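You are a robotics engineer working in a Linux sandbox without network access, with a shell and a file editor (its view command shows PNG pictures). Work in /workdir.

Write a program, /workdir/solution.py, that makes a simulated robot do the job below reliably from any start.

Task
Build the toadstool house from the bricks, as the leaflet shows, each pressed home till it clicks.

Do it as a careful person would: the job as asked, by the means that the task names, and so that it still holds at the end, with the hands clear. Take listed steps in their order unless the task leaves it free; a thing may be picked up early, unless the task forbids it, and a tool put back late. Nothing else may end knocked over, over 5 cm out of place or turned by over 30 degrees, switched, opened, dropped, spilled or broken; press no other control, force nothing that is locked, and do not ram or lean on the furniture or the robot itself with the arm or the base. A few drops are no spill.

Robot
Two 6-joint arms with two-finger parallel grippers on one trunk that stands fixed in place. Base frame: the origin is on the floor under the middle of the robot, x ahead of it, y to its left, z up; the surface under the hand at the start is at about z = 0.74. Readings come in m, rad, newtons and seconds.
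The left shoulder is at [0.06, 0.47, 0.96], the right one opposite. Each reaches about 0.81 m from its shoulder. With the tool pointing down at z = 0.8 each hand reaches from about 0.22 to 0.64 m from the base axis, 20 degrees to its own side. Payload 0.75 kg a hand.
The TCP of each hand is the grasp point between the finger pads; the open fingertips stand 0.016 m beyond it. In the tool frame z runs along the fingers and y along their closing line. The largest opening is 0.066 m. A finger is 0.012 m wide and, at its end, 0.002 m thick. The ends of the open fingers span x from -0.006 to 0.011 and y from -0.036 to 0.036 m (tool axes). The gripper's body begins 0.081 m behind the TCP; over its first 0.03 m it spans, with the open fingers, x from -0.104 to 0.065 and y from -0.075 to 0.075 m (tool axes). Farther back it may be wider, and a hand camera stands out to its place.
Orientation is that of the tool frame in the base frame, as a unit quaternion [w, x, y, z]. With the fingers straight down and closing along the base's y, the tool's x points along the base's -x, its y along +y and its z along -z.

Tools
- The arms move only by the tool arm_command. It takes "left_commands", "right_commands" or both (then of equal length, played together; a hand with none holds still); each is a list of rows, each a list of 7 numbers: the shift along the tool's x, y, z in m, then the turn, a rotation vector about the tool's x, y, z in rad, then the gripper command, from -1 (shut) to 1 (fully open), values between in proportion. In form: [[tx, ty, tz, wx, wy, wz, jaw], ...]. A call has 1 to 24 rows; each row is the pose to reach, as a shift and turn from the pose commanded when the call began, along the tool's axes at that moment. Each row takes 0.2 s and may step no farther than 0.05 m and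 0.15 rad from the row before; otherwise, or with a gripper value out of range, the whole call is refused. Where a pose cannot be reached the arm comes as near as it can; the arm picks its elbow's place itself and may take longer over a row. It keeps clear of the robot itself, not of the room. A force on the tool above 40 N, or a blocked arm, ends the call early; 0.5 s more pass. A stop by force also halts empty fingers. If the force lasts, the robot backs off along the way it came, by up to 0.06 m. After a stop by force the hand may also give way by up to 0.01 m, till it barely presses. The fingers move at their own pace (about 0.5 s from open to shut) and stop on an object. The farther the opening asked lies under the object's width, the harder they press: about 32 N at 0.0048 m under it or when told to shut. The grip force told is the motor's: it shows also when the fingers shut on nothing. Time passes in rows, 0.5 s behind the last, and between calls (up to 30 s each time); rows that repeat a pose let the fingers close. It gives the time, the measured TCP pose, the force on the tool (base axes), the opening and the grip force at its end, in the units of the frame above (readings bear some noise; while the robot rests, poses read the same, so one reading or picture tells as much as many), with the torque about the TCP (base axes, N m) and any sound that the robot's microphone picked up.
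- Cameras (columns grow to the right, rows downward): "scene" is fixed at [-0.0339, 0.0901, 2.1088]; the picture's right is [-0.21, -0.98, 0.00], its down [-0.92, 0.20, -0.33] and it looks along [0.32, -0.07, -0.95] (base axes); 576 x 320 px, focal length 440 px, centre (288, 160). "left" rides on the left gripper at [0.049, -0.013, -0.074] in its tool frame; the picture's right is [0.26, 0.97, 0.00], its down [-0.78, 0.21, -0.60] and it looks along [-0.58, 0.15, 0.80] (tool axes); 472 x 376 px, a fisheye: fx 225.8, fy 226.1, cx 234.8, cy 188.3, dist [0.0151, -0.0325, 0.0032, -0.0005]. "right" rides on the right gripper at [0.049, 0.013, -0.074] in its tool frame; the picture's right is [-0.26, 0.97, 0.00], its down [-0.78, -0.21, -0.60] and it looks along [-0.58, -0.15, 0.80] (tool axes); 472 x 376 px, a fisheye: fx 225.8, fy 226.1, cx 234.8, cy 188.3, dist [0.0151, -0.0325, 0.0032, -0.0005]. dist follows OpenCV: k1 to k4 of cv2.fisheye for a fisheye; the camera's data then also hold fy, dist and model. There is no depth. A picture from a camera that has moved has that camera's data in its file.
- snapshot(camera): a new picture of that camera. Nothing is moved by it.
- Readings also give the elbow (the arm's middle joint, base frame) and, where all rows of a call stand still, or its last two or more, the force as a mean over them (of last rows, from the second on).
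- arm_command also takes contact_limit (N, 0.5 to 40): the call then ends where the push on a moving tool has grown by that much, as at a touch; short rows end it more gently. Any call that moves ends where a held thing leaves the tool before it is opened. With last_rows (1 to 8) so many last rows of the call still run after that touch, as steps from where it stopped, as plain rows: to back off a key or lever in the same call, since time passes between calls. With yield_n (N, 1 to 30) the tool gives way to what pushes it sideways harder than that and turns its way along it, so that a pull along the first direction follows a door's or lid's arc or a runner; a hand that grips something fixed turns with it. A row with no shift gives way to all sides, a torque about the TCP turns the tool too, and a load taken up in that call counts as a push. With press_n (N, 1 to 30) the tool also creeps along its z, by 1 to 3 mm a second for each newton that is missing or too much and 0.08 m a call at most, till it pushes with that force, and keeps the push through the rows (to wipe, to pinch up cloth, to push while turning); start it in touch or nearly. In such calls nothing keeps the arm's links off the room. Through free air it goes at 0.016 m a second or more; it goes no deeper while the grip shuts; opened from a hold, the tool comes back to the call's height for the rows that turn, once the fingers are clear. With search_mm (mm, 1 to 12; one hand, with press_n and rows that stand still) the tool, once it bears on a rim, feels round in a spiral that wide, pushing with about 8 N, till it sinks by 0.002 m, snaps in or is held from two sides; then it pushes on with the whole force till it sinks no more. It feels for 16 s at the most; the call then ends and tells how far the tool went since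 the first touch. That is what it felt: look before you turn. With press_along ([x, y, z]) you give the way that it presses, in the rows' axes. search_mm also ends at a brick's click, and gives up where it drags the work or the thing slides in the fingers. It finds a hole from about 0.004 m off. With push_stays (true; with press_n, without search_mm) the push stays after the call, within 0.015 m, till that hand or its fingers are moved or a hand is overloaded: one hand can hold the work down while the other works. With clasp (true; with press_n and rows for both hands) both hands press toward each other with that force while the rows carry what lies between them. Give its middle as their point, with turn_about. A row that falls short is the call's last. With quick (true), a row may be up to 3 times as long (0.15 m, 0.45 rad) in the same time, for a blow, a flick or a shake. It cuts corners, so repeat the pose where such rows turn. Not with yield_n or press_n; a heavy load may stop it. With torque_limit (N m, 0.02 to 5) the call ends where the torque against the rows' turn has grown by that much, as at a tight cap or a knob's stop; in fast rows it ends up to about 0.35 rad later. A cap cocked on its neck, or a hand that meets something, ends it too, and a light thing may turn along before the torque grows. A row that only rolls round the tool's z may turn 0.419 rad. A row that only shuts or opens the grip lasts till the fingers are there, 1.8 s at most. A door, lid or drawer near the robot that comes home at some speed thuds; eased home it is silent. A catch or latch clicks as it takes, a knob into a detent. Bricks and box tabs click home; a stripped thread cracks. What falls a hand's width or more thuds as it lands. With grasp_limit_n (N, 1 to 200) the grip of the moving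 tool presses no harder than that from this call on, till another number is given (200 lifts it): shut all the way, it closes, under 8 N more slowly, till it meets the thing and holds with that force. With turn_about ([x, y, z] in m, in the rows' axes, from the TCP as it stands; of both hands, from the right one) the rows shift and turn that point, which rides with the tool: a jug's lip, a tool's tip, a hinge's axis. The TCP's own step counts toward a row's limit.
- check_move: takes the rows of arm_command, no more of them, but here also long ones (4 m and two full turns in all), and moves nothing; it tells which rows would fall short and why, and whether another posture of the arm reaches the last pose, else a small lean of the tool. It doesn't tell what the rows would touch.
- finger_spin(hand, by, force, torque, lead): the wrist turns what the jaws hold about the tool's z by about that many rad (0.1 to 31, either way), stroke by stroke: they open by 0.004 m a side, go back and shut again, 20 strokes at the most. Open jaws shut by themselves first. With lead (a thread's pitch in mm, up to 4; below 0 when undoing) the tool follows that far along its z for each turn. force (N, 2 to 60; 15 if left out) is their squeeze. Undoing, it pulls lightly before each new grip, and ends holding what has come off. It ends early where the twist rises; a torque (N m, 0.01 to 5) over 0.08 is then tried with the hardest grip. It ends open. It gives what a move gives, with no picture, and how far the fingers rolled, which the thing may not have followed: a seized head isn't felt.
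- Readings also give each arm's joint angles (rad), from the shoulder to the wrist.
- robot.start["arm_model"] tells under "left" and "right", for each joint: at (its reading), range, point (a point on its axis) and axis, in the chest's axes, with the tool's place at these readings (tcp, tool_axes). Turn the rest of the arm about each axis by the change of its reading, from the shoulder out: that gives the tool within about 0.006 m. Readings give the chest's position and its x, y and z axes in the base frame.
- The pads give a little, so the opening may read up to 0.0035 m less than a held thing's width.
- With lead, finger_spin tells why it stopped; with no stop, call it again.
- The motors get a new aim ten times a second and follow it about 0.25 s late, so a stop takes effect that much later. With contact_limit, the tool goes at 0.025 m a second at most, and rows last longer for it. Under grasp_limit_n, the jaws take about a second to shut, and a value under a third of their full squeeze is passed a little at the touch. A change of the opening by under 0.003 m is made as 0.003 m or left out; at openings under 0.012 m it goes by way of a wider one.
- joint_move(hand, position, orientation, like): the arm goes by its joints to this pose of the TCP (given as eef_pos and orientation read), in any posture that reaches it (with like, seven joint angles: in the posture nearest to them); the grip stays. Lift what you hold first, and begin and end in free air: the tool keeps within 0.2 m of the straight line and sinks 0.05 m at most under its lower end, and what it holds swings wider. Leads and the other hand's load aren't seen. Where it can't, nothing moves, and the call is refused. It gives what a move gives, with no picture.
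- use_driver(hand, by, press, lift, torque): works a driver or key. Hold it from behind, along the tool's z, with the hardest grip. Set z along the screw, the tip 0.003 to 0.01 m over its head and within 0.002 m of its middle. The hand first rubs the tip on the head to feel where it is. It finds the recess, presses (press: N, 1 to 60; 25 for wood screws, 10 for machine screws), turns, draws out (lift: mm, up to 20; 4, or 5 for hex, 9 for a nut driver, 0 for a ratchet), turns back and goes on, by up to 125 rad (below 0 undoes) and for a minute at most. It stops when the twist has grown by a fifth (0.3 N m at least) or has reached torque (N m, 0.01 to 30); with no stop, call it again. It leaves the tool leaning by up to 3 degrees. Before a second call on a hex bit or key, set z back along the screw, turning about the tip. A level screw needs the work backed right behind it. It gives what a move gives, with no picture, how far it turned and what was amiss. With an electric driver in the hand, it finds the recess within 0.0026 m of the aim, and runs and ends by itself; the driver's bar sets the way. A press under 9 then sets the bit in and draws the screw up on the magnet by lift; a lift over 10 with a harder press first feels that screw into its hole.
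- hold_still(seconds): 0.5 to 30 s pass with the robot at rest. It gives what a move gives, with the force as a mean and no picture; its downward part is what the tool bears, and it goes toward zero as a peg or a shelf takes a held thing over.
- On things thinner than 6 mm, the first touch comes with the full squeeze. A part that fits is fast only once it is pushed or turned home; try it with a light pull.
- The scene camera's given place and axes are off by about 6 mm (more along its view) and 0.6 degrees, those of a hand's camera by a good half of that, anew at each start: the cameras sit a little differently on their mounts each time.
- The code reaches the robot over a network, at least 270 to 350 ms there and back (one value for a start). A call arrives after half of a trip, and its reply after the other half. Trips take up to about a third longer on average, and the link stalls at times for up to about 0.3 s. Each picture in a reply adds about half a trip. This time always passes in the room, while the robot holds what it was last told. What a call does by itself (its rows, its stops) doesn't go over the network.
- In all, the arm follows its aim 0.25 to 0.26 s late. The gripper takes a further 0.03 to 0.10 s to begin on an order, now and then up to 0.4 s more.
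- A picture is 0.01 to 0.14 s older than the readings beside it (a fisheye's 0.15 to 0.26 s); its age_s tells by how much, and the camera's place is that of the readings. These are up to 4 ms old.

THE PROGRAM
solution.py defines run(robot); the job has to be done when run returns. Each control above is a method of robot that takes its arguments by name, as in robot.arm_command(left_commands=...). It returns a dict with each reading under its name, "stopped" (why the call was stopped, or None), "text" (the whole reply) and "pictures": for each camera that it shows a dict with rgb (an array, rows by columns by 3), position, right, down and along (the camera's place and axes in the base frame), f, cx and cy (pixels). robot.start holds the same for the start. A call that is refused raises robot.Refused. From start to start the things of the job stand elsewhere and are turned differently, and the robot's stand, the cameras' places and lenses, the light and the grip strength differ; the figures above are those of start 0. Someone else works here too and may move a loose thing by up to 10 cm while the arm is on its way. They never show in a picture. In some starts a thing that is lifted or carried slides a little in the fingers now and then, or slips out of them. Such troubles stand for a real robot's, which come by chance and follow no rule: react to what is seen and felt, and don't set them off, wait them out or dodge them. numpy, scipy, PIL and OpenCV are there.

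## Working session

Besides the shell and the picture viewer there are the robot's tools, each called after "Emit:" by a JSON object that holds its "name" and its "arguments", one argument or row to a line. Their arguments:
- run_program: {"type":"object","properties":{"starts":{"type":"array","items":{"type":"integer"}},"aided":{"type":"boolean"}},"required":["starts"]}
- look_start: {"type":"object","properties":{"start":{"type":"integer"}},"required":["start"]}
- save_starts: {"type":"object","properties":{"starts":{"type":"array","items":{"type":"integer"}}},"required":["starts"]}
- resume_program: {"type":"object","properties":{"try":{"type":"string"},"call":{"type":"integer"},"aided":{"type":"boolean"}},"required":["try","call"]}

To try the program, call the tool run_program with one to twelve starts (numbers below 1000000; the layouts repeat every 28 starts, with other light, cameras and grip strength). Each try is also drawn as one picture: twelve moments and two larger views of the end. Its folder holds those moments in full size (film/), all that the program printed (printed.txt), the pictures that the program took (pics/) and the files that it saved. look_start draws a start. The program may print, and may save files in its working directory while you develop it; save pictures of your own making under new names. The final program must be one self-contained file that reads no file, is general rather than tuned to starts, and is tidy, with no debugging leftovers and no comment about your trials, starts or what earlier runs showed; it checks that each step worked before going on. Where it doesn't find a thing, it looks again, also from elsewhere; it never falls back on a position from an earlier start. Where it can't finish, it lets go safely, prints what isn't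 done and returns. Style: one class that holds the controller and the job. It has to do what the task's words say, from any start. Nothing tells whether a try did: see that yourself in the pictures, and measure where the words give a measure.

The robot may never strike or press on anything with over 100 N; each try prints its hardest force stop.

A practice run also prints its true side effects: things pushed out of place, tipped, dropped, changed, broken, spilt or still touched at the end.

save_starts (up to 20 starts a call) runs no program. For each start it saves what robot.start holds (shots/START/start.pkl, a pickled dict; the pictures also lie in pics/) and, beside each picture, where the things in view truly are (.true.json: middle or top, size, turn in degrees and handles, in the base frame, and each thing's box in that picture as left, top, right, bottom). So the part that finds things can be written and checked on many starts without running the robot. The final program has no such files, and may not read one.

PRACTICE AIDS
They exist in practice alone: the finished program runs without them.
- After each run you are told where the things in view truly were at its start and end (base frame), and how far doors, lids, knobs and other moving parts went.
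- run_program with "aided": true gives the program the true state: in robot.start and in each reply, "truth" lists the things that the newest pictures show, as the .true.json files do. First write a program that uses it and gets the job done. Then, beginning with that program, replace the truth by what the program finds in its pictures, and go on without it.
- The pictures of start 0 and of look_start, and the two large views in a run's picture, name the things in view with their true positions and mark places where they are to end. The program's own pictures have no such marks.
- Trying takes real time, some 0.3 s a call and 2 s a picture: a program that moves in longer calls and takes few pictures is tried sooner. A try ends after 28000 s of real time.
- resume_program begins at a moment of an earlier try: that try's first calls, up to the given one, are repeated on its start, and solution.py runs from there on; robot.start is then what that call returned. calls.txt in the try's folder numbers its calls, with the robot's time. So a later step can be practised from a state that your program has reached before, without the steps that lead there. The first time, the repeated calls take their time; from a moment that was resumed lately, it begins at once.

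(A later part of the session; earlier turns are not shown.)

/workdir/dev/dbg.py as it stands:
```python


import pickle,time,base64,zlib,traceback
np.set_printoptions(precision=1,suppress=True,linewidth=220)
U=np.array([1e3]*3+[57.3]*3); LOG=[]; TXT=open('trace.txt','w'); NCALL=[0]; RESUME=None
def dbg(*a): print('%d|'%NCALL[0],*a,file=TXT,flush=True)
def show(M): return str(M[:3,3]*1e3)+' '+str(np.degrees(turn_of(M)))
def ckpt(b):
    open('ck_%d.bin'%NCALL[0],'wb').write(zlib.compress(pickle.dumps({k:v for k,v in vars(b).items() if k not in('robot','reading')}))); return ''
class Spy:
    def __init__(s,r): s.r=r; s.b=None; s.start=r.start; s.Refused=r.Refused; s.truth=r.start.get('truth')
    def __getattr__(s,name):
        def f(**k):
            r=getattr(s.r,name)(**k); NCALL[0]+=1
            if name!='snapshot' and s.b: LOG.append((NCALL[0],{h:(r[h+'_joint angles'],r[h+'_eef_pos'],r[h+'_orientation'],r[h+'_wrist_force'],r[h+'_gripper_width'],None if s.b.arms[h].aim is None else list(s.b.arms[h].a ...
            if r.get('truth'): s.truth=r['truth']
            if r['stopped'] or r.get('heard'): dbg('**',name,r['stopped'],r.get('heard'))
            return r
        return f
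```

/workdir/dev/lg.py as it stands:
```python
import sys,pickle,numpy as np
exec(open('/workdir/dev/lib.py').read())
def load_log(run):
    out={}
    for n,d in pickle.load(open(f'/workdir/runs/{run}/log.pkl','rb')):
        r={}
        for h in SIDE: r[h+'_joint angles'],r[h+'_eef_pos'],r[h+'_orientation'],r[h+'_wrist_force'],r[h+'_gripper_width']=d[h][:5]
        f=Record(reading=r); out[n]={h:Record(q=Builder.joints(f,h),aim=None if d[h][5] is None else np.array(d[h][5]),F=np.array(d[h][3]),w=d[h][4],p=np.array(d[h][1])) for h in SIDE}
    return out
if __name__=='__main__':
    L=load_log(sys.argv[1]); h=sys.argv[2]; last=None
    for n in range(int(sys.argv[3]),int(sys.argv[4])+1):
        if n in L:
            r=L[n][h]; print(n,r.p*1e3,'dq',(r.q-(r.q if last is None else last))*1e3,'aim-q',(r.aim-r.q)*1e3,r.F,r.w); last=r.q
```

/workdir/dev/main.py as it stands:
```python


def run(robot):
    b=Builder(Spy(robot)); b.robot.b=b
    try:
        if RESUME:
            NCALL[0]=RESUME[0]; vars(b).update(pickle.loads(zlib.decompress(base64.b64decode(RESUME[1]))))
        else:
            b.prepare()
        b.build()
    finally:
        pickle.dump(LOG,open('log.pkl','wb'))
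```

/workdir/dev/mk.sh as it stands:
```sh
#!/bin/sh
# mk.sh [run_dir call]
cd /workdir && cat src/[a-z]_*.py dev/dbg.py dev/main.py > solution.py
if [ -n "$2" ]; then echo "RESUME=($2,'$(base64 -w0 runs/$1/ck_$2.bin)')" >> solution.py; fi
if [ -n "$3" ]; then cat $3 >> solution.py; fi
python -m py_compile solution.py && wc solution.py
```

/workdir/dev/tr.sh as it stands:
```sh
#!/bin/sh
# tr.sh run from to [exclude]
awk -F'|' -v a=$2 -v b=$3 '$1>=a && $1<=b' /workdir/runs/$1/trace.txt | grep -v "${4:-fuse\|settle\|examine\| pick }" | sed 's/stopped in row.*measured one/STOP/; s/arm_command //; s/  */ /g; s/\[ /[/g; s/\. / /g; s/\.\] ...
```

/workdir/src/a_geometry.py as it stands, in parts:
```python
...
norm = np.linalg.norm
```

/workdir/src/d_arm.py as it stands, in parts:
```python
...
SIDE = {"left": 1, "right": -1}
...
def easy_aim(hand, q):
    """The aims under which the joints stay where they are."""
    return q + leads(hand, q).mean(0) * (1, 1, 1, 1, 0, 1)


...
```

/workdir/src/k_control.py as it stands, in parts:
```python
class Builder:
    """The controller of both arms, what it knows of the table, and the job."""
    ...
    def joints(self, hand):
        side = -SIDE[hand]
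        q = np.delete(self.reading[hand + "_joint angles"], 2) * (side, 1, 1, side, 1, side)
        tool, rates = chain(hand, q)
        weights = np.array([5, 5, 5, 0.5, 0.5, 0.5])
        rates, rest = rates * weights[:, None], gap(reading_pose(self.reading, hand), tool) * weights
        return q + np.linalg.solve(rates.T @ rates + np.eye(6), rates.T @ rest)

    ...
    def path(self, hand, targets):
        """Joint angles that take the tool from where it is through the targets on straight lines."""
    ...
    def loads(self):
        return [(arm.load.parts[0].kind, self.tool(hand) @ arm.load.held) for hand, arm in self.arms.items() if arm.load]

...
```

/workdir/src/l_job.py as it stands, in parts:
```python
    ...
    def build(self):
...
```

View /workdir/runs/017_start5/film.png

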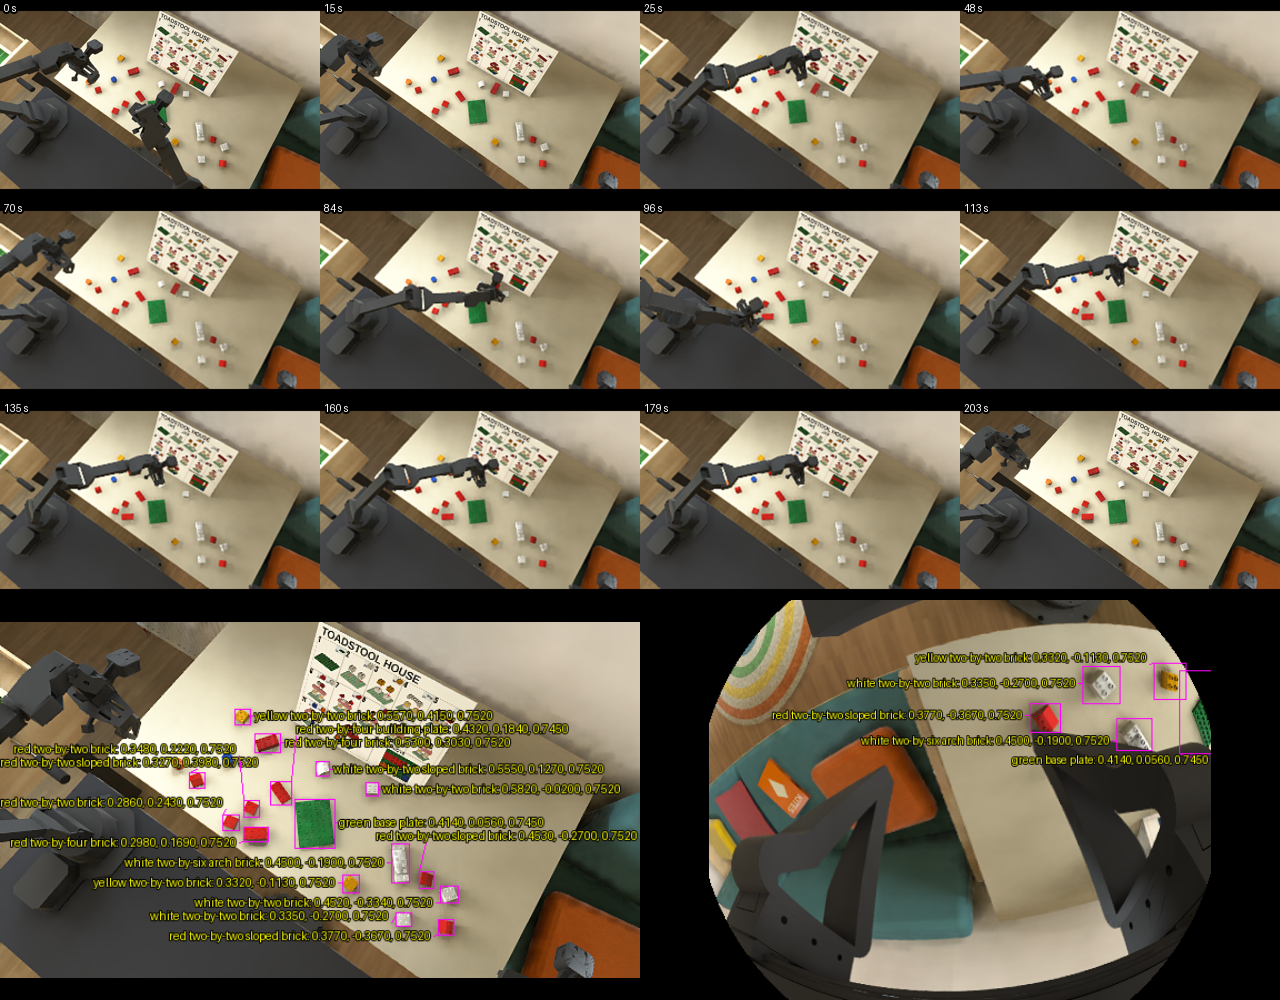

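```bash
cd /workdir; python dev/lg.py 017_start1 left 416 430 | cut -c1-140; W=150 dev/tr.sh 017_start10 376 420 'settle\|MAP\|fuse\|examine'; python dev/lg.py 017_start10 right 380 396 | cut -c1-140
```

```text
417 [ 290.3  458.6 1005.8] dq [0. 0. 0. 0. 0. 0.] aim-q [ 51.9  33.4 -32.8 -18.5 -26.6  97.2] [ 0.4 -0.1  0. ] 0.0659
418 [278.3 171.4 801.6] dq [-880.3  794.4 -149.3  -22.4 -625.1  751.8] aim-q [ 18.6 -21.3  14.5  -3.1 -26.   74.8] [-3.3  5.4  2.4] 0.0659
420 [276.4 172.  786.6] dq [ -3.6  34.   12.6   0.3 -46.9  -1.7] aim-q [ 25.2 -17.1  22.1   2.  -24.9  69.4] [ 0.5 -1.2  2.6] 0.0479
421 [277.4 173.1 762.1] dq [  0.8  64.9   4.4   8.2 -68.4  -7.7] aim-q [ 24.4 -15.1  22.   -5.9 -27.7  76.8] [ 1.1 -0.8  4.6] 0.0479
422 [277.3 172.5 762.6] dq [ 0.7  0.  -2.8 -6.7  4.1 11.1] aim-q [ 23.7 -45.   24.8  -0.7 -31.8  65.6] [ 1.  -1.8 -1.9] 0.0479
423 [277.9 171.  762.8] dq [ 0.2 -0.2 -0.5 -4.  -6.2 -3.6] aim-q [ 23.5 -44.9  25.4   3.6 -25.6  69.3] [ 3.6 -4.7 -1.8] 0.0479
424 [278.1 171.5 762.8] dq [ 0.4 -0.1  0.4  2.4  0.3  7. ] aim-q [ 23.1 -44.7  24.9   1.1 -25.9  62.3] [ 2.9 -5.1  0.1] 0.0246
425 [274.7 164.1 787.7] dq [-17.9 -50.1 -35.1  -0.4 102.6 -58. ] aim-q [ 19.2 -61.1  17.4   0.9 -16.4  59.4] [ 0.  -0.3 -6.6] 0.0246
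426 [302.6  14.9 768. ] dq [-122.8  410.7 -716.2    0.1  318.2 -645.4] aim-q [ -1.8 -38.9  42.9   7.9 -41.9  36.5] [-3.6  8.   2.6] 0.0246
427 [307.4   7.6 770.7] dq [ -0.3   0.1 -10.6   5.1 -24.8  -6.9] aim-q [ -0.5 -49.9  56.3   3.1 -40.9  48.9] [ 1.6 -3.9  1.9] 0.0246
428 [310.3   1.3 774. ] dq [  0.2  17.7 -48.   -3.   32.  -35.1] aim-q [ -0.3 -41.8  43.7   3.2 -32.   34.4] [-5.7 10.4  1.6] 0.0346
429 [316.8 -11.6 795. ] dq [  0.4   3.4 -84.3  -3.5  65.1 -32.5] aim-q [ -0.8 -60.8  70.6   4.1 -47.3  33.6] [0.5 0.2 0.9] 0.0346
430 [312.   -3.6 805.1] dq [  0.5 -20.3   1.8  -2.5  60.5  -6.1] aim-q [ -1.4 -96.4  67.6   6.8 -35.3  41.5] [ 5.1 -9.4 -4.5] 0.0416
377| held [0.1 0.3 0.3 0 0 0 ] match 0.56 0.79 0.78 tilted by [-0.1 -0.1 0.1 -0.3 0.1 -0.1]
379| held [0 0 0 0 0 -0] match 0.69 0.68 0.69 tilted by [-0 -0 0 -0.1 0.1 0.1]
380| TRY 7 [-3.8 6 25.9 1.3 1.2 0.6] [-6.7, 6.4, 7.9]
381| press 13 [-3.7 10.8 -1.3 4.2 2.6 0.3] [4.0, -4.2, 18.3]
382| ** None click
382| press 19 [-3.9 12.5 -4.1 2.3 -0.5 0.8] [7.1, -7.5, 25.9]
387| seat [-0 0 0.2 -0 0 0 ] match 0.85 col 1.00 n 126
387| STEP 11 red slope 682.0 clicks 10 
387| BRING red slope [285.7 -203.7] right 0.0 0.0 [264 -32] 0.21
392| pick slope 0.048 [-0.4 1.2 15.6 0.4 -0.6 0.3]
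393| pick slope 0.048 [-0.5 1 15.6 0.5 -0.3 0.5]
395| MISHAP the fingers shut on nothing 
398| BRING red slope [285 -203] right 0.0 0.0 [264 -32] 0.2
400| BRING red slope [293.8 -211.1] right 0.0 0.0 [264 -20] 0.2
404| pick slope 0.048 [-1.2 0.6 15.3 0.4 -0.3 0.4]
405| pick slope 0.048 [-0.3 0.1 15.4 0.5 -0.3 0 ]
407| MISHAP the fingers shut on nothing 
410| BRING red slope [294 -211] right 0.0 0.0 [264 -20] 0.2
412| untracked red slope [294 -211] match 0.24 col 0.95 n 120
412| forget red slope
412| BRING red slope [332.3 -224.6] right 0.0 0.0 [264 -20] 0.21
414| forget white slope
416| pick slope 0.048 [-2.9 -2 14.1 0.2 -0.2 -0.1]
417| pick slope 0.048 [-1.2 -0.6 14.7 0.3 -0.4 0.4]
419| MISHAP the fingers shut on nothing 
380 [ 302.4 -480.3 1014.8] dq [0. 0. 0. 0. 0. 0.] aim-q [  9.5  12.3  27.   -1.6 -47.1  19. ] [-0.3  0.1  0.4] 0.0655
381 [ 302.4 -480.3 1014.8] dq [0. 0. 0. 0. 0. 0.] aim-q [  9.5  12.3  27.   -1.6 -47.1  19. ] [-0.8  0.3  0.5] 0.0655
382 [ 302.4 -480.3 1014.8] dq [0. 0. 0. 0. 0. 0.] aim-q [  9.5  12.3  27.   -1.6 -47.1  19. ] [-0.2  0.2 -0.4] 0.0655
383 [ 302.4 -480.3 1014.8] dq [0. 0. 0. 0. 0. 0.] aim-q [  9.5  12.3  27.   -1.6 -47.1  19. ] [-1.  -0.3 -0.2] 0.0655
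384 [ 302.4 -480.3 1014.8] dq [0. 0. 0. 0. 0. 0.] aim-q [  9.5  12.3  27.   -1.6 -47.1  19. ] [0.2 0.1 0.6] 0.0655
385 [ 302.4 -480.3 1014.8] dq [0. 0. 0. 0. 0. 0.] aim-q [  9.5  12.3  27.   -1.6 -47.1  19. ] [-1.2  0.6  0.3] 0.0655
386 [ 302.4 -480.3 1014.8] dq [0. 0. 0. 0. 0. 0.] aim-q [  9.5  12.3  27.   -1.6 -47.1  19. ] [-0.2  0.4 -1.1] 0.0655
388 [ 302.4 -480.3 1014.8] dq [0. 0. 0. 0. 0. 0.] aim-q [  9.5  12.3  27.   -1.6 -47.1  19. ] [-0.3  0.8  0. ] 0.0655
389 [ 288.1 -201.5  816.9] dq [ 874.7  659.9  -19.1   -3.4 -644.2  954.2] aim-q [  0.3  42.7 -16.2  -1.3 -40.1   6.5] [-3.4 -5.2  1.8] 0.065
391 [ 285.7 -201.1  801.7] dq [  5.8  37.9  10.2  -2.5 -44.3  12.9] aim-q [ -2.4  45.1  -5.1   0.2 -42.9   5.8] [0.9 0.1 3.3] 0.0475
392 [ 287.5 -197.7  777.2] dq [  0.2  69.    0.5  -4.5 -79.1   7.2] aim-q [ -7.4  45.  -16.9   4.9 -37.   -0.8] [-3.  -3.3  2.1] 0.0475
393 [ 287.4 -197.9  777.1] dq [ -3.2   0.2  -0.5   9.    1.7 -13.3] aim-q [ -4.2  44.8 -16.4  -3.2 -38.7   6.7] [-2.6 -3.2  2.8] 0.0475
394 [ 288.5 -197.4  777.2] dq [-0.1  0.3 -0.8 -4.5 -4.4 12.7] aim-q [ -4.1  44.5 -15.6  -0.3 -34.3  -0.2] [-0.2 -1.4  2.4] 0.0475
395 [ 289.  -197.4  777.1] dq [-1.3 -0.2  0.8 -1.1 -2.5 -1.3] aim-q [ -2.8  44.7 -16.5   0.8 -31.8   1. ] [0.  0.6 2.2] 0.0
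396 [ 287.7 -199.8  786.1] dq [  0.6 -26.6   2.5  -0.4  31.5  -0.1] aim-q [ -0.8   9.8  -6.7   0.6 -31.5  -0.6] [ 4.   3.9 -4.8] 0.0
```

```bash
cd /workdir; cat > /tmp/x.py <<'E'
def run(robot):
    b=Builder(Spy(robot)); b.robot.b=b
    vars(b).update(pickle.loads(zlib.decompress(base64.b64decode(RESUME[1])))); NCALL[0]=RESUME[0]
    raw=b.command
    def command(control,**k):
        raw(control,**k)
        if 45<=NCALL[0]<=49: print(NCALL[0],[k for k in b.reading if 'left' not in k and 'right' not in k],b.reading['text'][:420].split('left_eef')[0],b.joints('left')*1e3)
        if NCALL[0]>49: raise SystemExit
    b.command=command
    try: b.build()
    except SystemExit: pass
E
ls runs/017_start5/ck_*; dev/mk.sh 017_start5 $(ls runs/017_start5/ck_* | sed 's/.*ck_//; s/.bin//' | sort -n | head -1) /tmp/x.py
```

```text
runs/017_start5/ck_10.bin
runs/017_start5/ck_109.bin
  1765  11314 100462 solution.py
```

Emit:
{"name": "resume_program", "arguments": {
  "try": "017_start5",
  "call": 10
}}

```text
start 5: the program crashed; ended at 11 s after 0 calls; force stops 0; side effects: none; picture: runs/018_start5/film.png
truly, at the start (base frame, m): green base plate middle [0.414, 0.056, 0.745], turned 41.0 degrees; white two-by-two brick middle [0.582, -0.02, 0.752], turned -149.0 degrees; white two-by-two brick middle [0.335, -0.27, 0.752], turned -53.0 degrees; yellow two-by-two brick middle [0.332, -0.113, 0.752], turned -6.0 degrees; yellow two-by-two brick middle [0.557, 0.415, 0.752], turned -90.0 degrees; white two-by-six arch brick middle [0.45, -0.19, 0.752], turned -141.0 degrees; red two-by-four brick middle [0.53, 0.303, 0.752], turned -36.0 degrees; red two-by-four brick middle [0.578, 0.047, 0.752], turned 5.0 degrees; white two-by-two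 brick middle [0.452, -0.334, 0.752], turned -38.0 degrees; red two-by-two brick middle [0.286, 0.243, 0.752], turned -166.0 degrees; red two-by-two sloped brick middle [0.327, 0.398, 0.752], turned -125.0 degrees; red two-by-two sloped brick middle [0.377, -0.367, 0.752], turned 114.0 degrees; red two-by-two brick middle [0.348, 0.222, 0.752], turned -78.0 degrees; red two-by-two sloped brick middle [0.453, -0.27, 0.752], turned -72.0 degrees; white two-by-two sloped brick middle [0.555, 0.127, 0.752], turned 140.0 degrees; red two-by-four building plate middle [0.432, 0.184, 0.745], turned 69.0 degrees
truly, at the end (base frame, m): green base plate middle [0.414, 0.056, 0.745], turned 41.0 degrees; white two-by-two brick middle [0.582, -0.02, 0.752], turned -149.0 degrees; white two-by-two brick middle [0.335, -0.27, 0.752], turned -53.0 degrees; yellow two-by-two brick middle [0.332, -0.113, 0.752], turned -6.0 degrees; yellow two-by-two brick middle [0.557, 0.415, 0.752], turned -90.0 degrees; white two-by-six arch brick middle [0.45, -0.19, 0.752], turned -141.0 degrees; red two-by-four brick middle [0.53, 0.303, 0.752], turned -36.0 degrees; red two-by-four brick middle [0.578, 0.047, 0.752], turned 5.0 degrees; white two-by-two brick middle [0.452, -0.334, 0.752], turned -38.0 degrees; red two-by-two brick middle [0.286, 0.243, 0.752], turned -166.0 degrees; red two-by-two sloped brick middle [0.327, 0.398, 0.752], turned -125.0 degrees; red two-by-two sloped brick middle [0.377, -0.367, 0.752], turned 114.0 degrees; red two-by-two brick middle [0.348, 0.222, 0.752], turned -78.0 degrees; red two-by-two sloped brick middle [0.453, -0.27, 0.752], turned -72.0 degrees; white two-by-two sloped brick middle [0.555, 0.127, 0.752], turned 140.0 degrees; red two-by-four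 building plate middle [0.432, 0.184, 0.745], turned 69.0 degrees
Traceback (most recent call last):
  File "solution.py", line 1764, in run
    try: b.build()
         ~~~~~~~^^
  File "solution.py", line 1706, in build
    dbg('STEP', self.done + 1, step.colour, step.kind, self.reading['time_s'], 'clicks', self.clicks, ckpt(self))
                                                                                                      ~~~~^^^^^^
  File "solution.py", line 1731, in ckpt
    open('ck_%d.bin'%NCALL[0],'wb').write(zlib.compress(pickle.dumps({k:v for k,v in vars(b).items() if k not in('robot','reading')}))); return ''
                                                        ~~~~~~~~~~~~^^^^^^^^^^^^^^^^^^^^^^^^^^^^^^^^^^^^^^^^^^^^^^^^^^^^^^^^^^^^^^^^^
AttributeError: Can't get local object 'run.<locals>.command'
```

```bash
cd /workdir; cat > dev/sync.py <<'E'
import sys; args=sys.argv[1:]
exec(open('/workdir/dev/lg.py').read().split("if __name__")[0])
allr=[]
for run in sorted(sum((glob.glob(f'/workdir/runs/{p}*') for p in args),[])):
    run=run.split('/')[-1]
    if not os.path.exists(f'/workdir/runs/{run}/log.pkl'): continue
    L=load_log(run); ns=sorted(L)
    for h in SIDE:
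        bad=False; prev=None
        for n in ns:
            r=L[n][h]
            if r.aim is None or (prev is not None and prev.aim is not None and np.allclose(prev.aim,r.aim)): continue
            big=prev is not None and norm(r.p-prev.p)>0.05
            if big:
                d=(r.aim-easy_aim(h,r.q))*1e3; allr.append(d)
                now=(np.abs(d)>[25,50,35,30,30,35]).any()
                if now and not bad: print(run[4:],h,n,prev.p*1e3,'->',r.p*1e3,d.round(),'q',(r.q*100).round())
                bad=now
            prev=r
print(np.percentile(allr,[1,5,50,95,99],axis=0))
E
python dev/sync.py 016 017 | cut -c1-190
```

```text
start3 left 790 [471.7  83.1 892.3] -> [381.5  98.7 846.7] [-4. 55. 14. 10. -6.  7.] q [-81.  38. 193. -38.  32.  63.]
start1 left 75 [275.6  19.  783.9] -> [310.9 461.3 990.1] [ 27. -45.  -8.  -6.  31.  22.] q [ -3. -34. 216.  -1. 130.  -4.]
start1 left 158 [459.3 243.5 787.5] -> [306.7  -9.3 758.5] [-10. -18.  41.   4. -17. -13.] q [-109.   89.  117.   -2.  105.   -1.]
start1 left 276 [311.7 -19.5 789.5] -> [309.3 462.6 989.3] [ 18. -39. -16.  -2.  34.  11.] q [ -2. -35. 217.  -1. 129.  -3.]
start1 right 492 [ 517.  -501.6  901.7] -> [ 626.4 -501.6  901. ] [  3.  38. -45.   1.  19.  -0.] q [ -8.  86.  74.   7. 154.  -2.]
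start1 right 608 [ 518.8 -162.4  901.2] -> [ 596.4 -183.2  896.6] [ -1.  34. -35.  -0.   7.   4.] q [ 47.  83.  84.   7. 123.  -3.]
start1 right 671 [ 298.2 -463.1  996.9] -> [ 597.9 -184.5  896.4] [  7.  34. -38.  -2.  14.   8.] q [ 47.  83.  84.   7. 123.  -3.]
start10 right 306 [244.7 -32.9 833. ] -> [ 301.1 -479.6 1014.7] [  6.  33.  24.  -2. -43.  17.] q [  3. -38. 211.  -9. 141. -11.]
start5 left 46 [556.1  44.7 788.2] -> [268.8 145.6 787.1] [  -9.   62.   -6.  136.  -12. -146.] q [-116.   34.  229.  133.   33. -200.]
[[-10.1 -39.4 -79.3 -23.  -44.9 -13.1]
 [ -6.1 -26.8 -19.3  -9.1 -12.8  -7.9]
 [  0.4  12.8  -2.3  -0.6  -1.6   0.8]
 [  7.1  25.1  12.3   4.5   8.1  21.5]
 [ 24.6  66.   41.3  11.4  24.2  75.2]]
```

```bash
cd /workdir; cat > /tmp/x.py <<'E'
_raw=Builder.command
def _command(b,control,**k):
    _raw(b,control,**k)
    if 45<=NCALL[0]<=48: print(NCALL[0],[k for k in b.reading if 'left' not in k and 'right' not in k],b.reading['text'][:700].split('left_eef')[0],b.joints('left')*1e3)
    if NCALL[0]>48: raise SystemExit
Builder.command=_command
_run=run
def run(robot):
    try: _run(robot)
    except SystemExit: pass
E
dev/mk.sh 017_start5 10 /tmp/x.py
```

```text
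  1764  11311 100331 solution.py
```

Emit:
{"name": "resume_program", "arguments": {
  "try": "017_start5",
  "call": 10
}}

```text
start 5: the program ran to its end; ended at 93 s after 39 calls; force stops 0; side effects: toadstool is still touched; picture: runs/019_start5/film.png
truly, at the start (base frame, m): green base plate middle [0.414, 0.056, 0.745], turned 41.0 degrees; white two-by-two brick middle [0.582, -0.02, 0.752], turned -149.0 degrees; white two-by-two brick middle [0.335, -0.27, 0.752], turned -53.0 degrees; yellow two-by-two brick middle [0.332, -0.113, 0.752], turned -6.0 degrees; yellow two-by-two brick middle [0.557, 0.415, 0.752], turned -90.0 degrees; white two-by-six arch brick middle [0.45, -0.19, 0.752], turned -141.0 degrees; red two-by-four brick middle [0.53, 0.303, 0.752], turned -36.0 degrees; red two-by-four brick middle [0.578, 0.047, 0.752], turned 5.0 degrees; white two-by-two brick middle [0.452, -0.334, 0.752], turned -38.0 degrees; red two-by-two brick middle [0.286, 0.243, 0.752], turned -166.0 degrees; red two-by-two sloped brick middle [0.327, 0.398, 0.752], turned -125.0 degrees; red two-by-two sloped brick middle [0.377, -0.367, 0.752], turned 114.0 degrees; red two-by-two brick middle [0.348, 0.222, 0.752], turned -78.0 degrees; red two-by-two sloped brick middle [0.453, -0.27, 0.752], turned -72.0 degrees; white two-by-two sloped brick middle [0.555, 0.127, 0.752], turned 140.0 degrees; red two-by-four building plate middle [0.432, 0.184, 0.745], turned 69.0 degrees
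truly, at the end (base frame, m): green base plate middle [0.414, 0.056, 0.745], turned 41.0 degrees; white two-by-two brick middle [0.582, -0.02, 0.752], turned -149.0 degrees; white two-by-two brick middle [0.335, -0.27, 0.752], turned -53.0 degrees; yellow two-by-two brick middle [0.332, -0.113, 0.752], turned -6.0 degrees; yellow two-by-two brick middle [0.557, 0.415, 0.752], turned -90.0 degrees; white two-by-six arch brick middle [0.45, -0.19, 0.752], turned -141.0 degrees; red two-by-four brick middle [0.53, 0.303, 0.752], turned -36.0 degrees; red two-by-four brick middle [0.291, 0.132, 0.785], turned -27.0 degrees; white two-by-two brick middle [0.452, -0.334, 0.752], turned -38.0 degrees; red two-by-two brick middle [0.286, 0.243, 0.752], turned -166.0 degrees; red two-by-two sloped brick middle [0.327, 0.398, 0.752], turned -125.0 degrees; red two-by-two sloped brick middle [0.377, -0.367, 0.752], turned 114.0 degrees; red two-by-two brick middle [0.348, 0.222, 0.752], turned -78.0 degrees; red two-by-two sloped brick middle [0.453, -0.27, 0.752], turned -72.0 degrees; white two-by-two sloped brick middle [0.555, 0.127, 0.752], turned 140.0 degrees; red two-by-four building plate middle [0.432, 0.184, 0.745], turned 69.0 degrees
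45 ['stopped', 'text', 'time_s', 'chest position', 'chest axes', 'pictures'] time_s: 84.8
 [ -830.8  1166.2   699.6   490.    985.4 -1185.3]
46 ['stopped', 'text', 'time_s', 'chest position', 'chest axes', 'pictures'] time_s: 86.5
 [ -828.8  1176.7   677.4   481.8   998.1 -1173.4]
47 ['stopped', 'text', 'time_s', 'chest position', 'chest axes', 'pictures'] time_s: 88.1
 [ -828.   1125.    692.1   468.2  1039.7 -1148.1]
48 ['stopped', 'text', 'time_s', 'chest position', 'chest axes', 'pictures'] time_s: 91.2
 [-1167.1   339.8  2296.6  1326.2   333.3 -2003.9]
```

```bash
cd /workdir; ls; ls runs | tail -30; wc -l src/*; cat dev/mk.sh; cat src/a_geometry.py src/b_shapes.py src/d_arm.py
```

```text
__pycache__
bak
dev
pics
runs
shots
solution.py
src
start0
015_start12
015_start20
015_start22
015_start24
015_start3
015_start7
016_start0
016_start11
016_start12
016_start18
016_start2
016_start21
016_start24
016_start26
016_start3
016_start7
017_start1
017_start10
017_start13
017_start14
017_start2
017_start24
017_start26
017_start4
017_start5
017_start6
017_start8
017_start9
018_start5
019_start5
   80 src/a_geometry.py
   81 src/b_shapes.py
  204 src/c_vision.py
  104 src/d_arm.py
   77 src/e_room.py
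   71 src/f_find.py
  120 src/g_plan.py
  378 src/k_control.py
  607 src/l_job.py
 1722 total
#!/bin/sh
# mk.sh [run_dir call]
cd /workdir && cat src/[a-z]_*.py dev/dbg.py dev/main.py > solution.py
if [ -n "$2" ]; then echo "RESUME=($2,'$(base64 -w0 runs/$1/ck_$2.bin)')" >> solution.py; fi
if [ -n "$3" ]; then cat $3 >> solution.py; fi
python -m py_compile solution.py && wc solution.py
"""Builds the toadstool house of the leaflet from toy bricks with two arms and their cameras."""
from itertools import islice
from types import SimpleNamespace as Record

import cv2
import numpy as np
from scipy.spatial.transform import Rotation

TABLE = 0.74
PITCH, BRICK_H, PLATE_H = 0.016, 0.0192, 0.0064
STUD_H, STUD_R, HOLE_R = 0.0042, 0.0047, 0.0030
WIDE, FORCE_LIMIT = 0.066, 36
UP = np.array([0.0, 0.0, 1.0])
DOWN = np.diag([-1.0, 1.0, -1.0])


# ---------------------------------------------------------------- rigid motions

def turn(vector):
    return Rotation.from_rotvec(vector).as_matrix()


def turn_of(matrix):
    return Rotation.from_matrix(matrix[:3, :3]).as_rotvec()


def rot_y(angle):
    c, s = np.cos(angle), np.sin(angle)
    return np.array([[c, 0, s], [0, 1, 0], [-s, 0, c]])


def rot_z(angle):
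    c, s = np.cos(angle), np.sin(angle)
    return np.array([[c, -s, 0], [s, c, 0], [0, 0, 1]])


def pose(rotation=np.eye(3), place=(0, 0, 0)):
    result = np.eye(4)
    result[:3, :3], result[:3, 3] = rotation, place
    return result


def shift(x=0.0, y=0.0, z=0.0):
    return pose(place=(x, y, z))


def on_table(xy, yaw):
    return pose(rot_z(yaw), (xy[0], xy[1], TABLE))


def inverse(frame):
    return pose(frame[:3, :3].T, -frame[:3, :3].T @ frame[:3, 3])


def apply(frame, points):
    return np.asarray(points) @ frame[:3, :3].T + frame[:3, 3]


def yaw_of(frame):
    return np.arctan2(frame[1, 0], frame[0, 0])


def gap(a, b):
    """The shift and turn that take frame b to frame a, in the axes that both are given in."""
    return np.r_[a[:3, 3] - b[:3, 3], turn_of(a[:3, :3] @ b[:3, :3].T)]


def nudged(frame, step):
    return pose(turn(step[3:]) @ frame[:3, :3], frame[:3, 3] + step[:3])


def grid(*axes):
    return np.stack(np.meshgrid(*axes, indexing="ij"), -1).reshape(-1, len(axes))


def span(half, step):
    return np.arange(-np.floor(half / step + 1e-6), np.floor(half / step + 1e-6) + 1) * step


norm = np.linalg.norm


# ---------------------------------------------------------------- the bricks' shapes

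EDGE, STUD, HOLE = 0, 1, 2


def make_shape(columns, rows, height, form="box"):
    """A brick about the middle of its foot: convex solids, edge samples and skin samples."""
    a, b, h = columns * PITCH / 2 - 1e-4, rows * PITCH / 2 - 1e-4, height
    studs = grid(np.arange(columns) - (columns - 1) / 2, np.arange(rows) - (rows - 1) / 2, [0]) * PITCH + h * UP
    edges, solids = [], []

    def line(p, q):
        p, q = np.array(p), np.array(q)
        count = max(1, int(norm(q - p) / 0.0025))
        edges.extend(np.r_[p + (q - p) * (i + 0.5) / count, (q - p) / norm(q - p), EDGE] for i in range(count))

    def circle(centre, radius, count, role):
        for t in (np.arange(count) + 0.5) * 2 * np.pi / count:
            edges.append(np.r_[centre + radius * np.array([np.cos(t), np.sin(t), 0]), -np.sin(t), np.cos(t), 0, role])

    profile = [(-a, 0), (a, 0), (a, h), (-a, h)]
    if form == "slope":
        profile, studs = [(-a, 0), (a, 0), (a, 0.0067), (0, h), (-a, h)], studs[studs[:, 0] < 0]
    prisms, sides = [profile], list(zip(profile, profile[1:] + profile[:1]))
    if form == "arch":
        c = a - PITCH
        prisms = [[(x0, z), (x1, z), (x1, h), (x0, h)] for x0, x1, z in ((-a, -c, 0), (c, a, 0), (-c, c, 0.0128))]
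        sides = sides[1:] + [((-a, 0), (-c, 0)), ((c, 0), (a, 0))]
    if form == "round":
        t = np.arange(16) * np.pi / 8
        solids.append(np.r_[np.c_[np.cos(t), np.sin(t), 0 * t, 0 * t - 0.985 * a], [[0, 0, -1, 0], [0, 0, 1, -h]]])
        for z in (0, h):
            circle(z * UP, a, 40, EDGE)
    else:
        for (x0, z0), (x1, z1) in sides:
            for y in (-b, b):
                line((x0, y, z0), (x1, y, z1))
        for x, z in profile:
            line((x, -b, z), (x, b, z))
        for prism in prisms:
            planes = [[0, 1, 0, -b], [0, -1, 0, -b]]
            for (x0, z0), (x1, z1) in zip(prism, prism[1:] + prism[:1]):
                n = np.array([z1 - z0, x0 - x1]) / np.hypot(z1 - z0, x0 - x1)
                planes.append([n[0], 0, n[1], -n @ (x0, z0)])
            solids.append(np.array(planes))
    for stud in studs:
        circle(stud + STUD_H * UP, STUD_R, 10, STUD)
        circle(stud + STUD_H * UP, HOLE_R, 10, HOLE)
    inner = grid(span(a - 0.002, 0.0045), span(b - 0.002, 0.0045), np.arange(0.002, h, 0.005))
    inner = inner[np.any([(inner @ s[:, :3].T + s[:, 3]).max(1) < -0.001 for s in solids], 0)]
    ring = grid(span(a + 0.006, 0.003), span(b + 0.006, 0.003), [0.002, h])
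    beyond = norm(ring[:, :2], axis=1) - a if form == "round" else (np.abs(ring[:, :2]) - (a, b)).max(1)
    return Record(half=np.array([a, b]), height=h, studs=studs, solids=solids, edges=np.array(edges), inner=inner,
                  ring=ring[(beyond > 0.0015) & (beyond < 0.0055)], corners=grid([-a, a], [-b, b], [0, h + STUD_H]),
                  period={"slope": 2 * np.pi}.get(form, np.pi / 2 if columns == rows else np.pi))


SHAPES = {"base": make_shape(8, 6, PLATE_H), "2x2": make_shape(2, 2, BRICK_H), "2x4": make_shape(4, 2, BRICK_H),
          "flat": make_shape(4, 2, PLATE_H), "slope": make_shape(2, 2, BRICK_H, "slope"),
          "arch": make_shape(6, 2, BRICK_H, "arch"), "round": make_shape(2, 2, BRICK_H, "round")}


def hides(shape, frame, points, eye, through=False):
    """Which points the shape hides from the eye; with through, which sight lines meet it at all."""
    points, eye = apply(inverse(frame), points), apply(inverse(frame), eye)
    way = eye - points
    first = -9.0 if through else 0.0
    hidden = np.zeros(len(points), bool)
    for planes in shape.solids:
        rate = way @ planes[:, :3].T
        rate[np.abs(rate) < 1e-12] = 1e-12
        t = -(points @ planes[:, :3].T + planes[:, 3] + (-0.001 if through else 0.0002)) / rate
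        hidden |= np.where(rate < 0, t, first).max(1).clip(first) < np.where(rate > 0, t, 1).min(1)
    for part in (0.15, 0.55, 0.95):
        t = (shape.height + STUD_H * part - points[:, 2]) / np.where(np.abs(way[:, 2]) < 1e-9, 1e-9, way[:, 2])
        at = points[:, :2] + t[:, None] * way[:, :2]
        near = (t > first) & (t < 1) & (np.abs(at) < shape.half + 0.001).all(1)
        hidden[near] |= (norm(at[near, None] - shape.studs[:, :2], axis=2) < STUD_R + 0.0004).any(1)
    return hidden


# ---------------------------------------------------------------- the arms

SIDE = {"left": 1, "right": -1}
SHOULDER = {hand: np.array([0.06, 0.47 * side, 0.96]) for hand, side in SIDE.items()}
PARKED = {hand: pose(DOWN, (0.3, 0.47 * side, 1.0)) for hand, side in SIDE.items()}
UPPER_ARM, FOREARM, HAND = np.array([0.0595, 0, 0.3]), 0.3, 0.1997
JOINT_LOW = np.array([-3.05, -1.815, 0.035, -3.05, -1.83, -3.05])
JOINT_HIGH = np.array([3.05, 1.2217, 3.1, 3.05, 2.199, 3.05])


def chain(hand, q):
    """The tool's frame at the joint angles (waist, shoulder, elbow, roll, wrist, spin), and its Jacobian."""
    waist = rot_z(q[0])
    elbow = SHOULDER[hand] + waist @ rot_y(q[1]) @ UPPER_ARM
    forearm = waist @ rot_y(q[1] + q[2])
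    wrist = elbow + FOREARM * forearm[:, 2]
    rolled = forearm @ rot_z(q[3])
    tool = rolled @ rot_y(q[4]) @ rot_z(q[5])
    tip = wrist + HAND * tool[:, 2]
    axes = np.array([UP, waist[:, 1], waist[:, 1], forearm[:, 2], rolled[:, 1], tool[:, 2]])
    levers = tip - np.array([SHOULDER[hand], SHOULDER[hand], elbow, wrist, wrist, wrist])
    return pose(tool, tip), np.c_[np.cross(axes, levers), axes].T


def joints_for(hand, tool):
    """The joint angles, elbow up, for this frame of the tool; out of reach, the arm is stretched toward it."""
    wrist = tool[:3, 3] - HAND * tool[:3, 2] - SHOULDER[hand]
    upper, crank = norm(UPPER_ARM), np.arctan2(UPPER_ARM[0], UPPER_ARM[2])
    cosine = (wrist @ wrist - upper ** 2 - FOREARM ** 2) / (2 * upper * FOREARM)
    bend, waist = np.arccos(np.clip(cosine, -1, 0.99)), np.arctan2(wrist[1], wrist[0])
    rise = np.arctan2(norm(wrist[:2]), wrist[2]) - np.arctan2(FOREARM * np.sin(bend), upper + FOREARM * np.cos(bend))
    rest = (rot_z(waist) @ rot_y(rise + bend)).T @ tool[:3, :3]
    return np.array([waist, rise - crank, bend + crank, np.arctan2(rest[1, 2], rest[0, 2]),
                     np.arccos(np.clip(rest[2, 2], -1, 1)), np.arctan2(rest[2, 1], -rest[2, 0])])


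def joint_margin(hand, tool):
    """How far, in rad, the joints stay from their ends, from a stretched elbow and from a straight wrist."""
    q = joints_for(hand, tool)
    return min((q - JOINT_LOW).min(), (JOINT_HIGH - q).min(), q[2] - 0.4, q[4] - 0.15, 1.9 - abs(q[3]))


def reading_pose(reading, hand):
    rotation = Rotation.from_quat(np.roll(reading[hand + "_orientation"], -1)).as_matrix()
    return pose(rotation, reading[hand + "_eef_pos"])


# The open fingers' tips in the tool's frame: the outline that the hand's camera sees of each.
FINGERTIP = np.array([[10.9, 43.6, 1], [9.05, 33, 16], [-1.25, 33, 16], [-6.6, 34.4, 1]]) / 1000


def camera_mount(picture, tool):
    """The camera's frame in the tool's, corrected by where the open fingertips show in its picture."""
    view, edges = make_view(picture), []
    for side in (-1, 1):
        corners = (FINGERTIP * (1, side, 1))[::-side]
        edges += [np.r_[a + (b - a) * t, (b - a) / norm(b - a), STUD]
                  for a, b in zip(corners, corners[1:]) for t in np.linspace(0.15, 0.85, 8)]
    edges = np.array(edges)
    moves = grid(span(0.009, 0.001), span(0.009, 0.001), span(0.008, 0.002))
    normals = across(view, tool, edges)[2]
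    pixels = project(view, apply(tool, edges[:, :3] + moves[:, None]))
    brightness = view.image.max(2)
    contrast = (lookup(brightness, pixels + 2 * normals) - lookup(brightness, pixels - 2 * normals)).clip(-30, 50)
    start = tool @ shift(*moves[contrast.mean(1).argmax()])
    seen = fit_edges(view, lambda _: edges, start, [0.006] * 3 + [1e-5] * 3, (3, 2.5, 2, 2)).pose
    return inverse(seen) @ view.pose


# The joints' stiffness in N m/rad, and how far a joint's aim leads it when it moves back or forth, in rad.
STIFFNESS = np.array([43, 265, 227, 11.5, 37, 10])


def leads(hand, q):
    reach = norm(chain(hand, q)[0][:2, 3] - SHOULDER[hand][:2])
    return np.array([[-2.6, -8 - 66 * reach, -12, -0.5, -6.5, -3.6], [2.3, 5 - 20 * reach, 3.5, 1.0, 1.8, 2.2]]) / 1000


def easy_aim(hand, q):
    """The aims under which the joints stay where they are."""
    return q + leads(hand, q).mean(0) * (1, 1, 1, 1, 0, 1)


# How far an arm may truly be from its readings: joint offsets, sag with reach, the tool's seat, and a local rest.
ARM_DOUBT = np.array([0.02] + [0.03] * 7 + [0.002] * 3 + [0.007] * 3 + [0.0007] * 3 + [0.003] * 3)
LOCAL = slice(14, 20)


def true_tool(hand, q, errors):
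    reach = norm(chain(hand, q)[0][:2, 3] - SHOULDER[hand][:2]) - 0.5
    tool = chain(hand, q + errors[:6] + reach * np.r_[0, errors[6:8], 0, 0, 0])[0]
    return nudged(tool @ nudged(np.eye(4), errors[8:14]), errors[LOCAL])


PAD, TIP = (0.002, 0, 0.011), (0.009, 0, 0.016)


def grasp_frame(x, y, tips, heading, lean):
    """The tool over a point, fingers leaning toward the heading, with their lowest corner at the height tips."""
    tool = pose(rot_z(heading) @ rot_y(-lean) @ DOWN)
    pad, corner = apply(tool, [PAD, TIP])
    return shift(x - pad[0], y - pad[1], tips - corner[2]) @ tool
```

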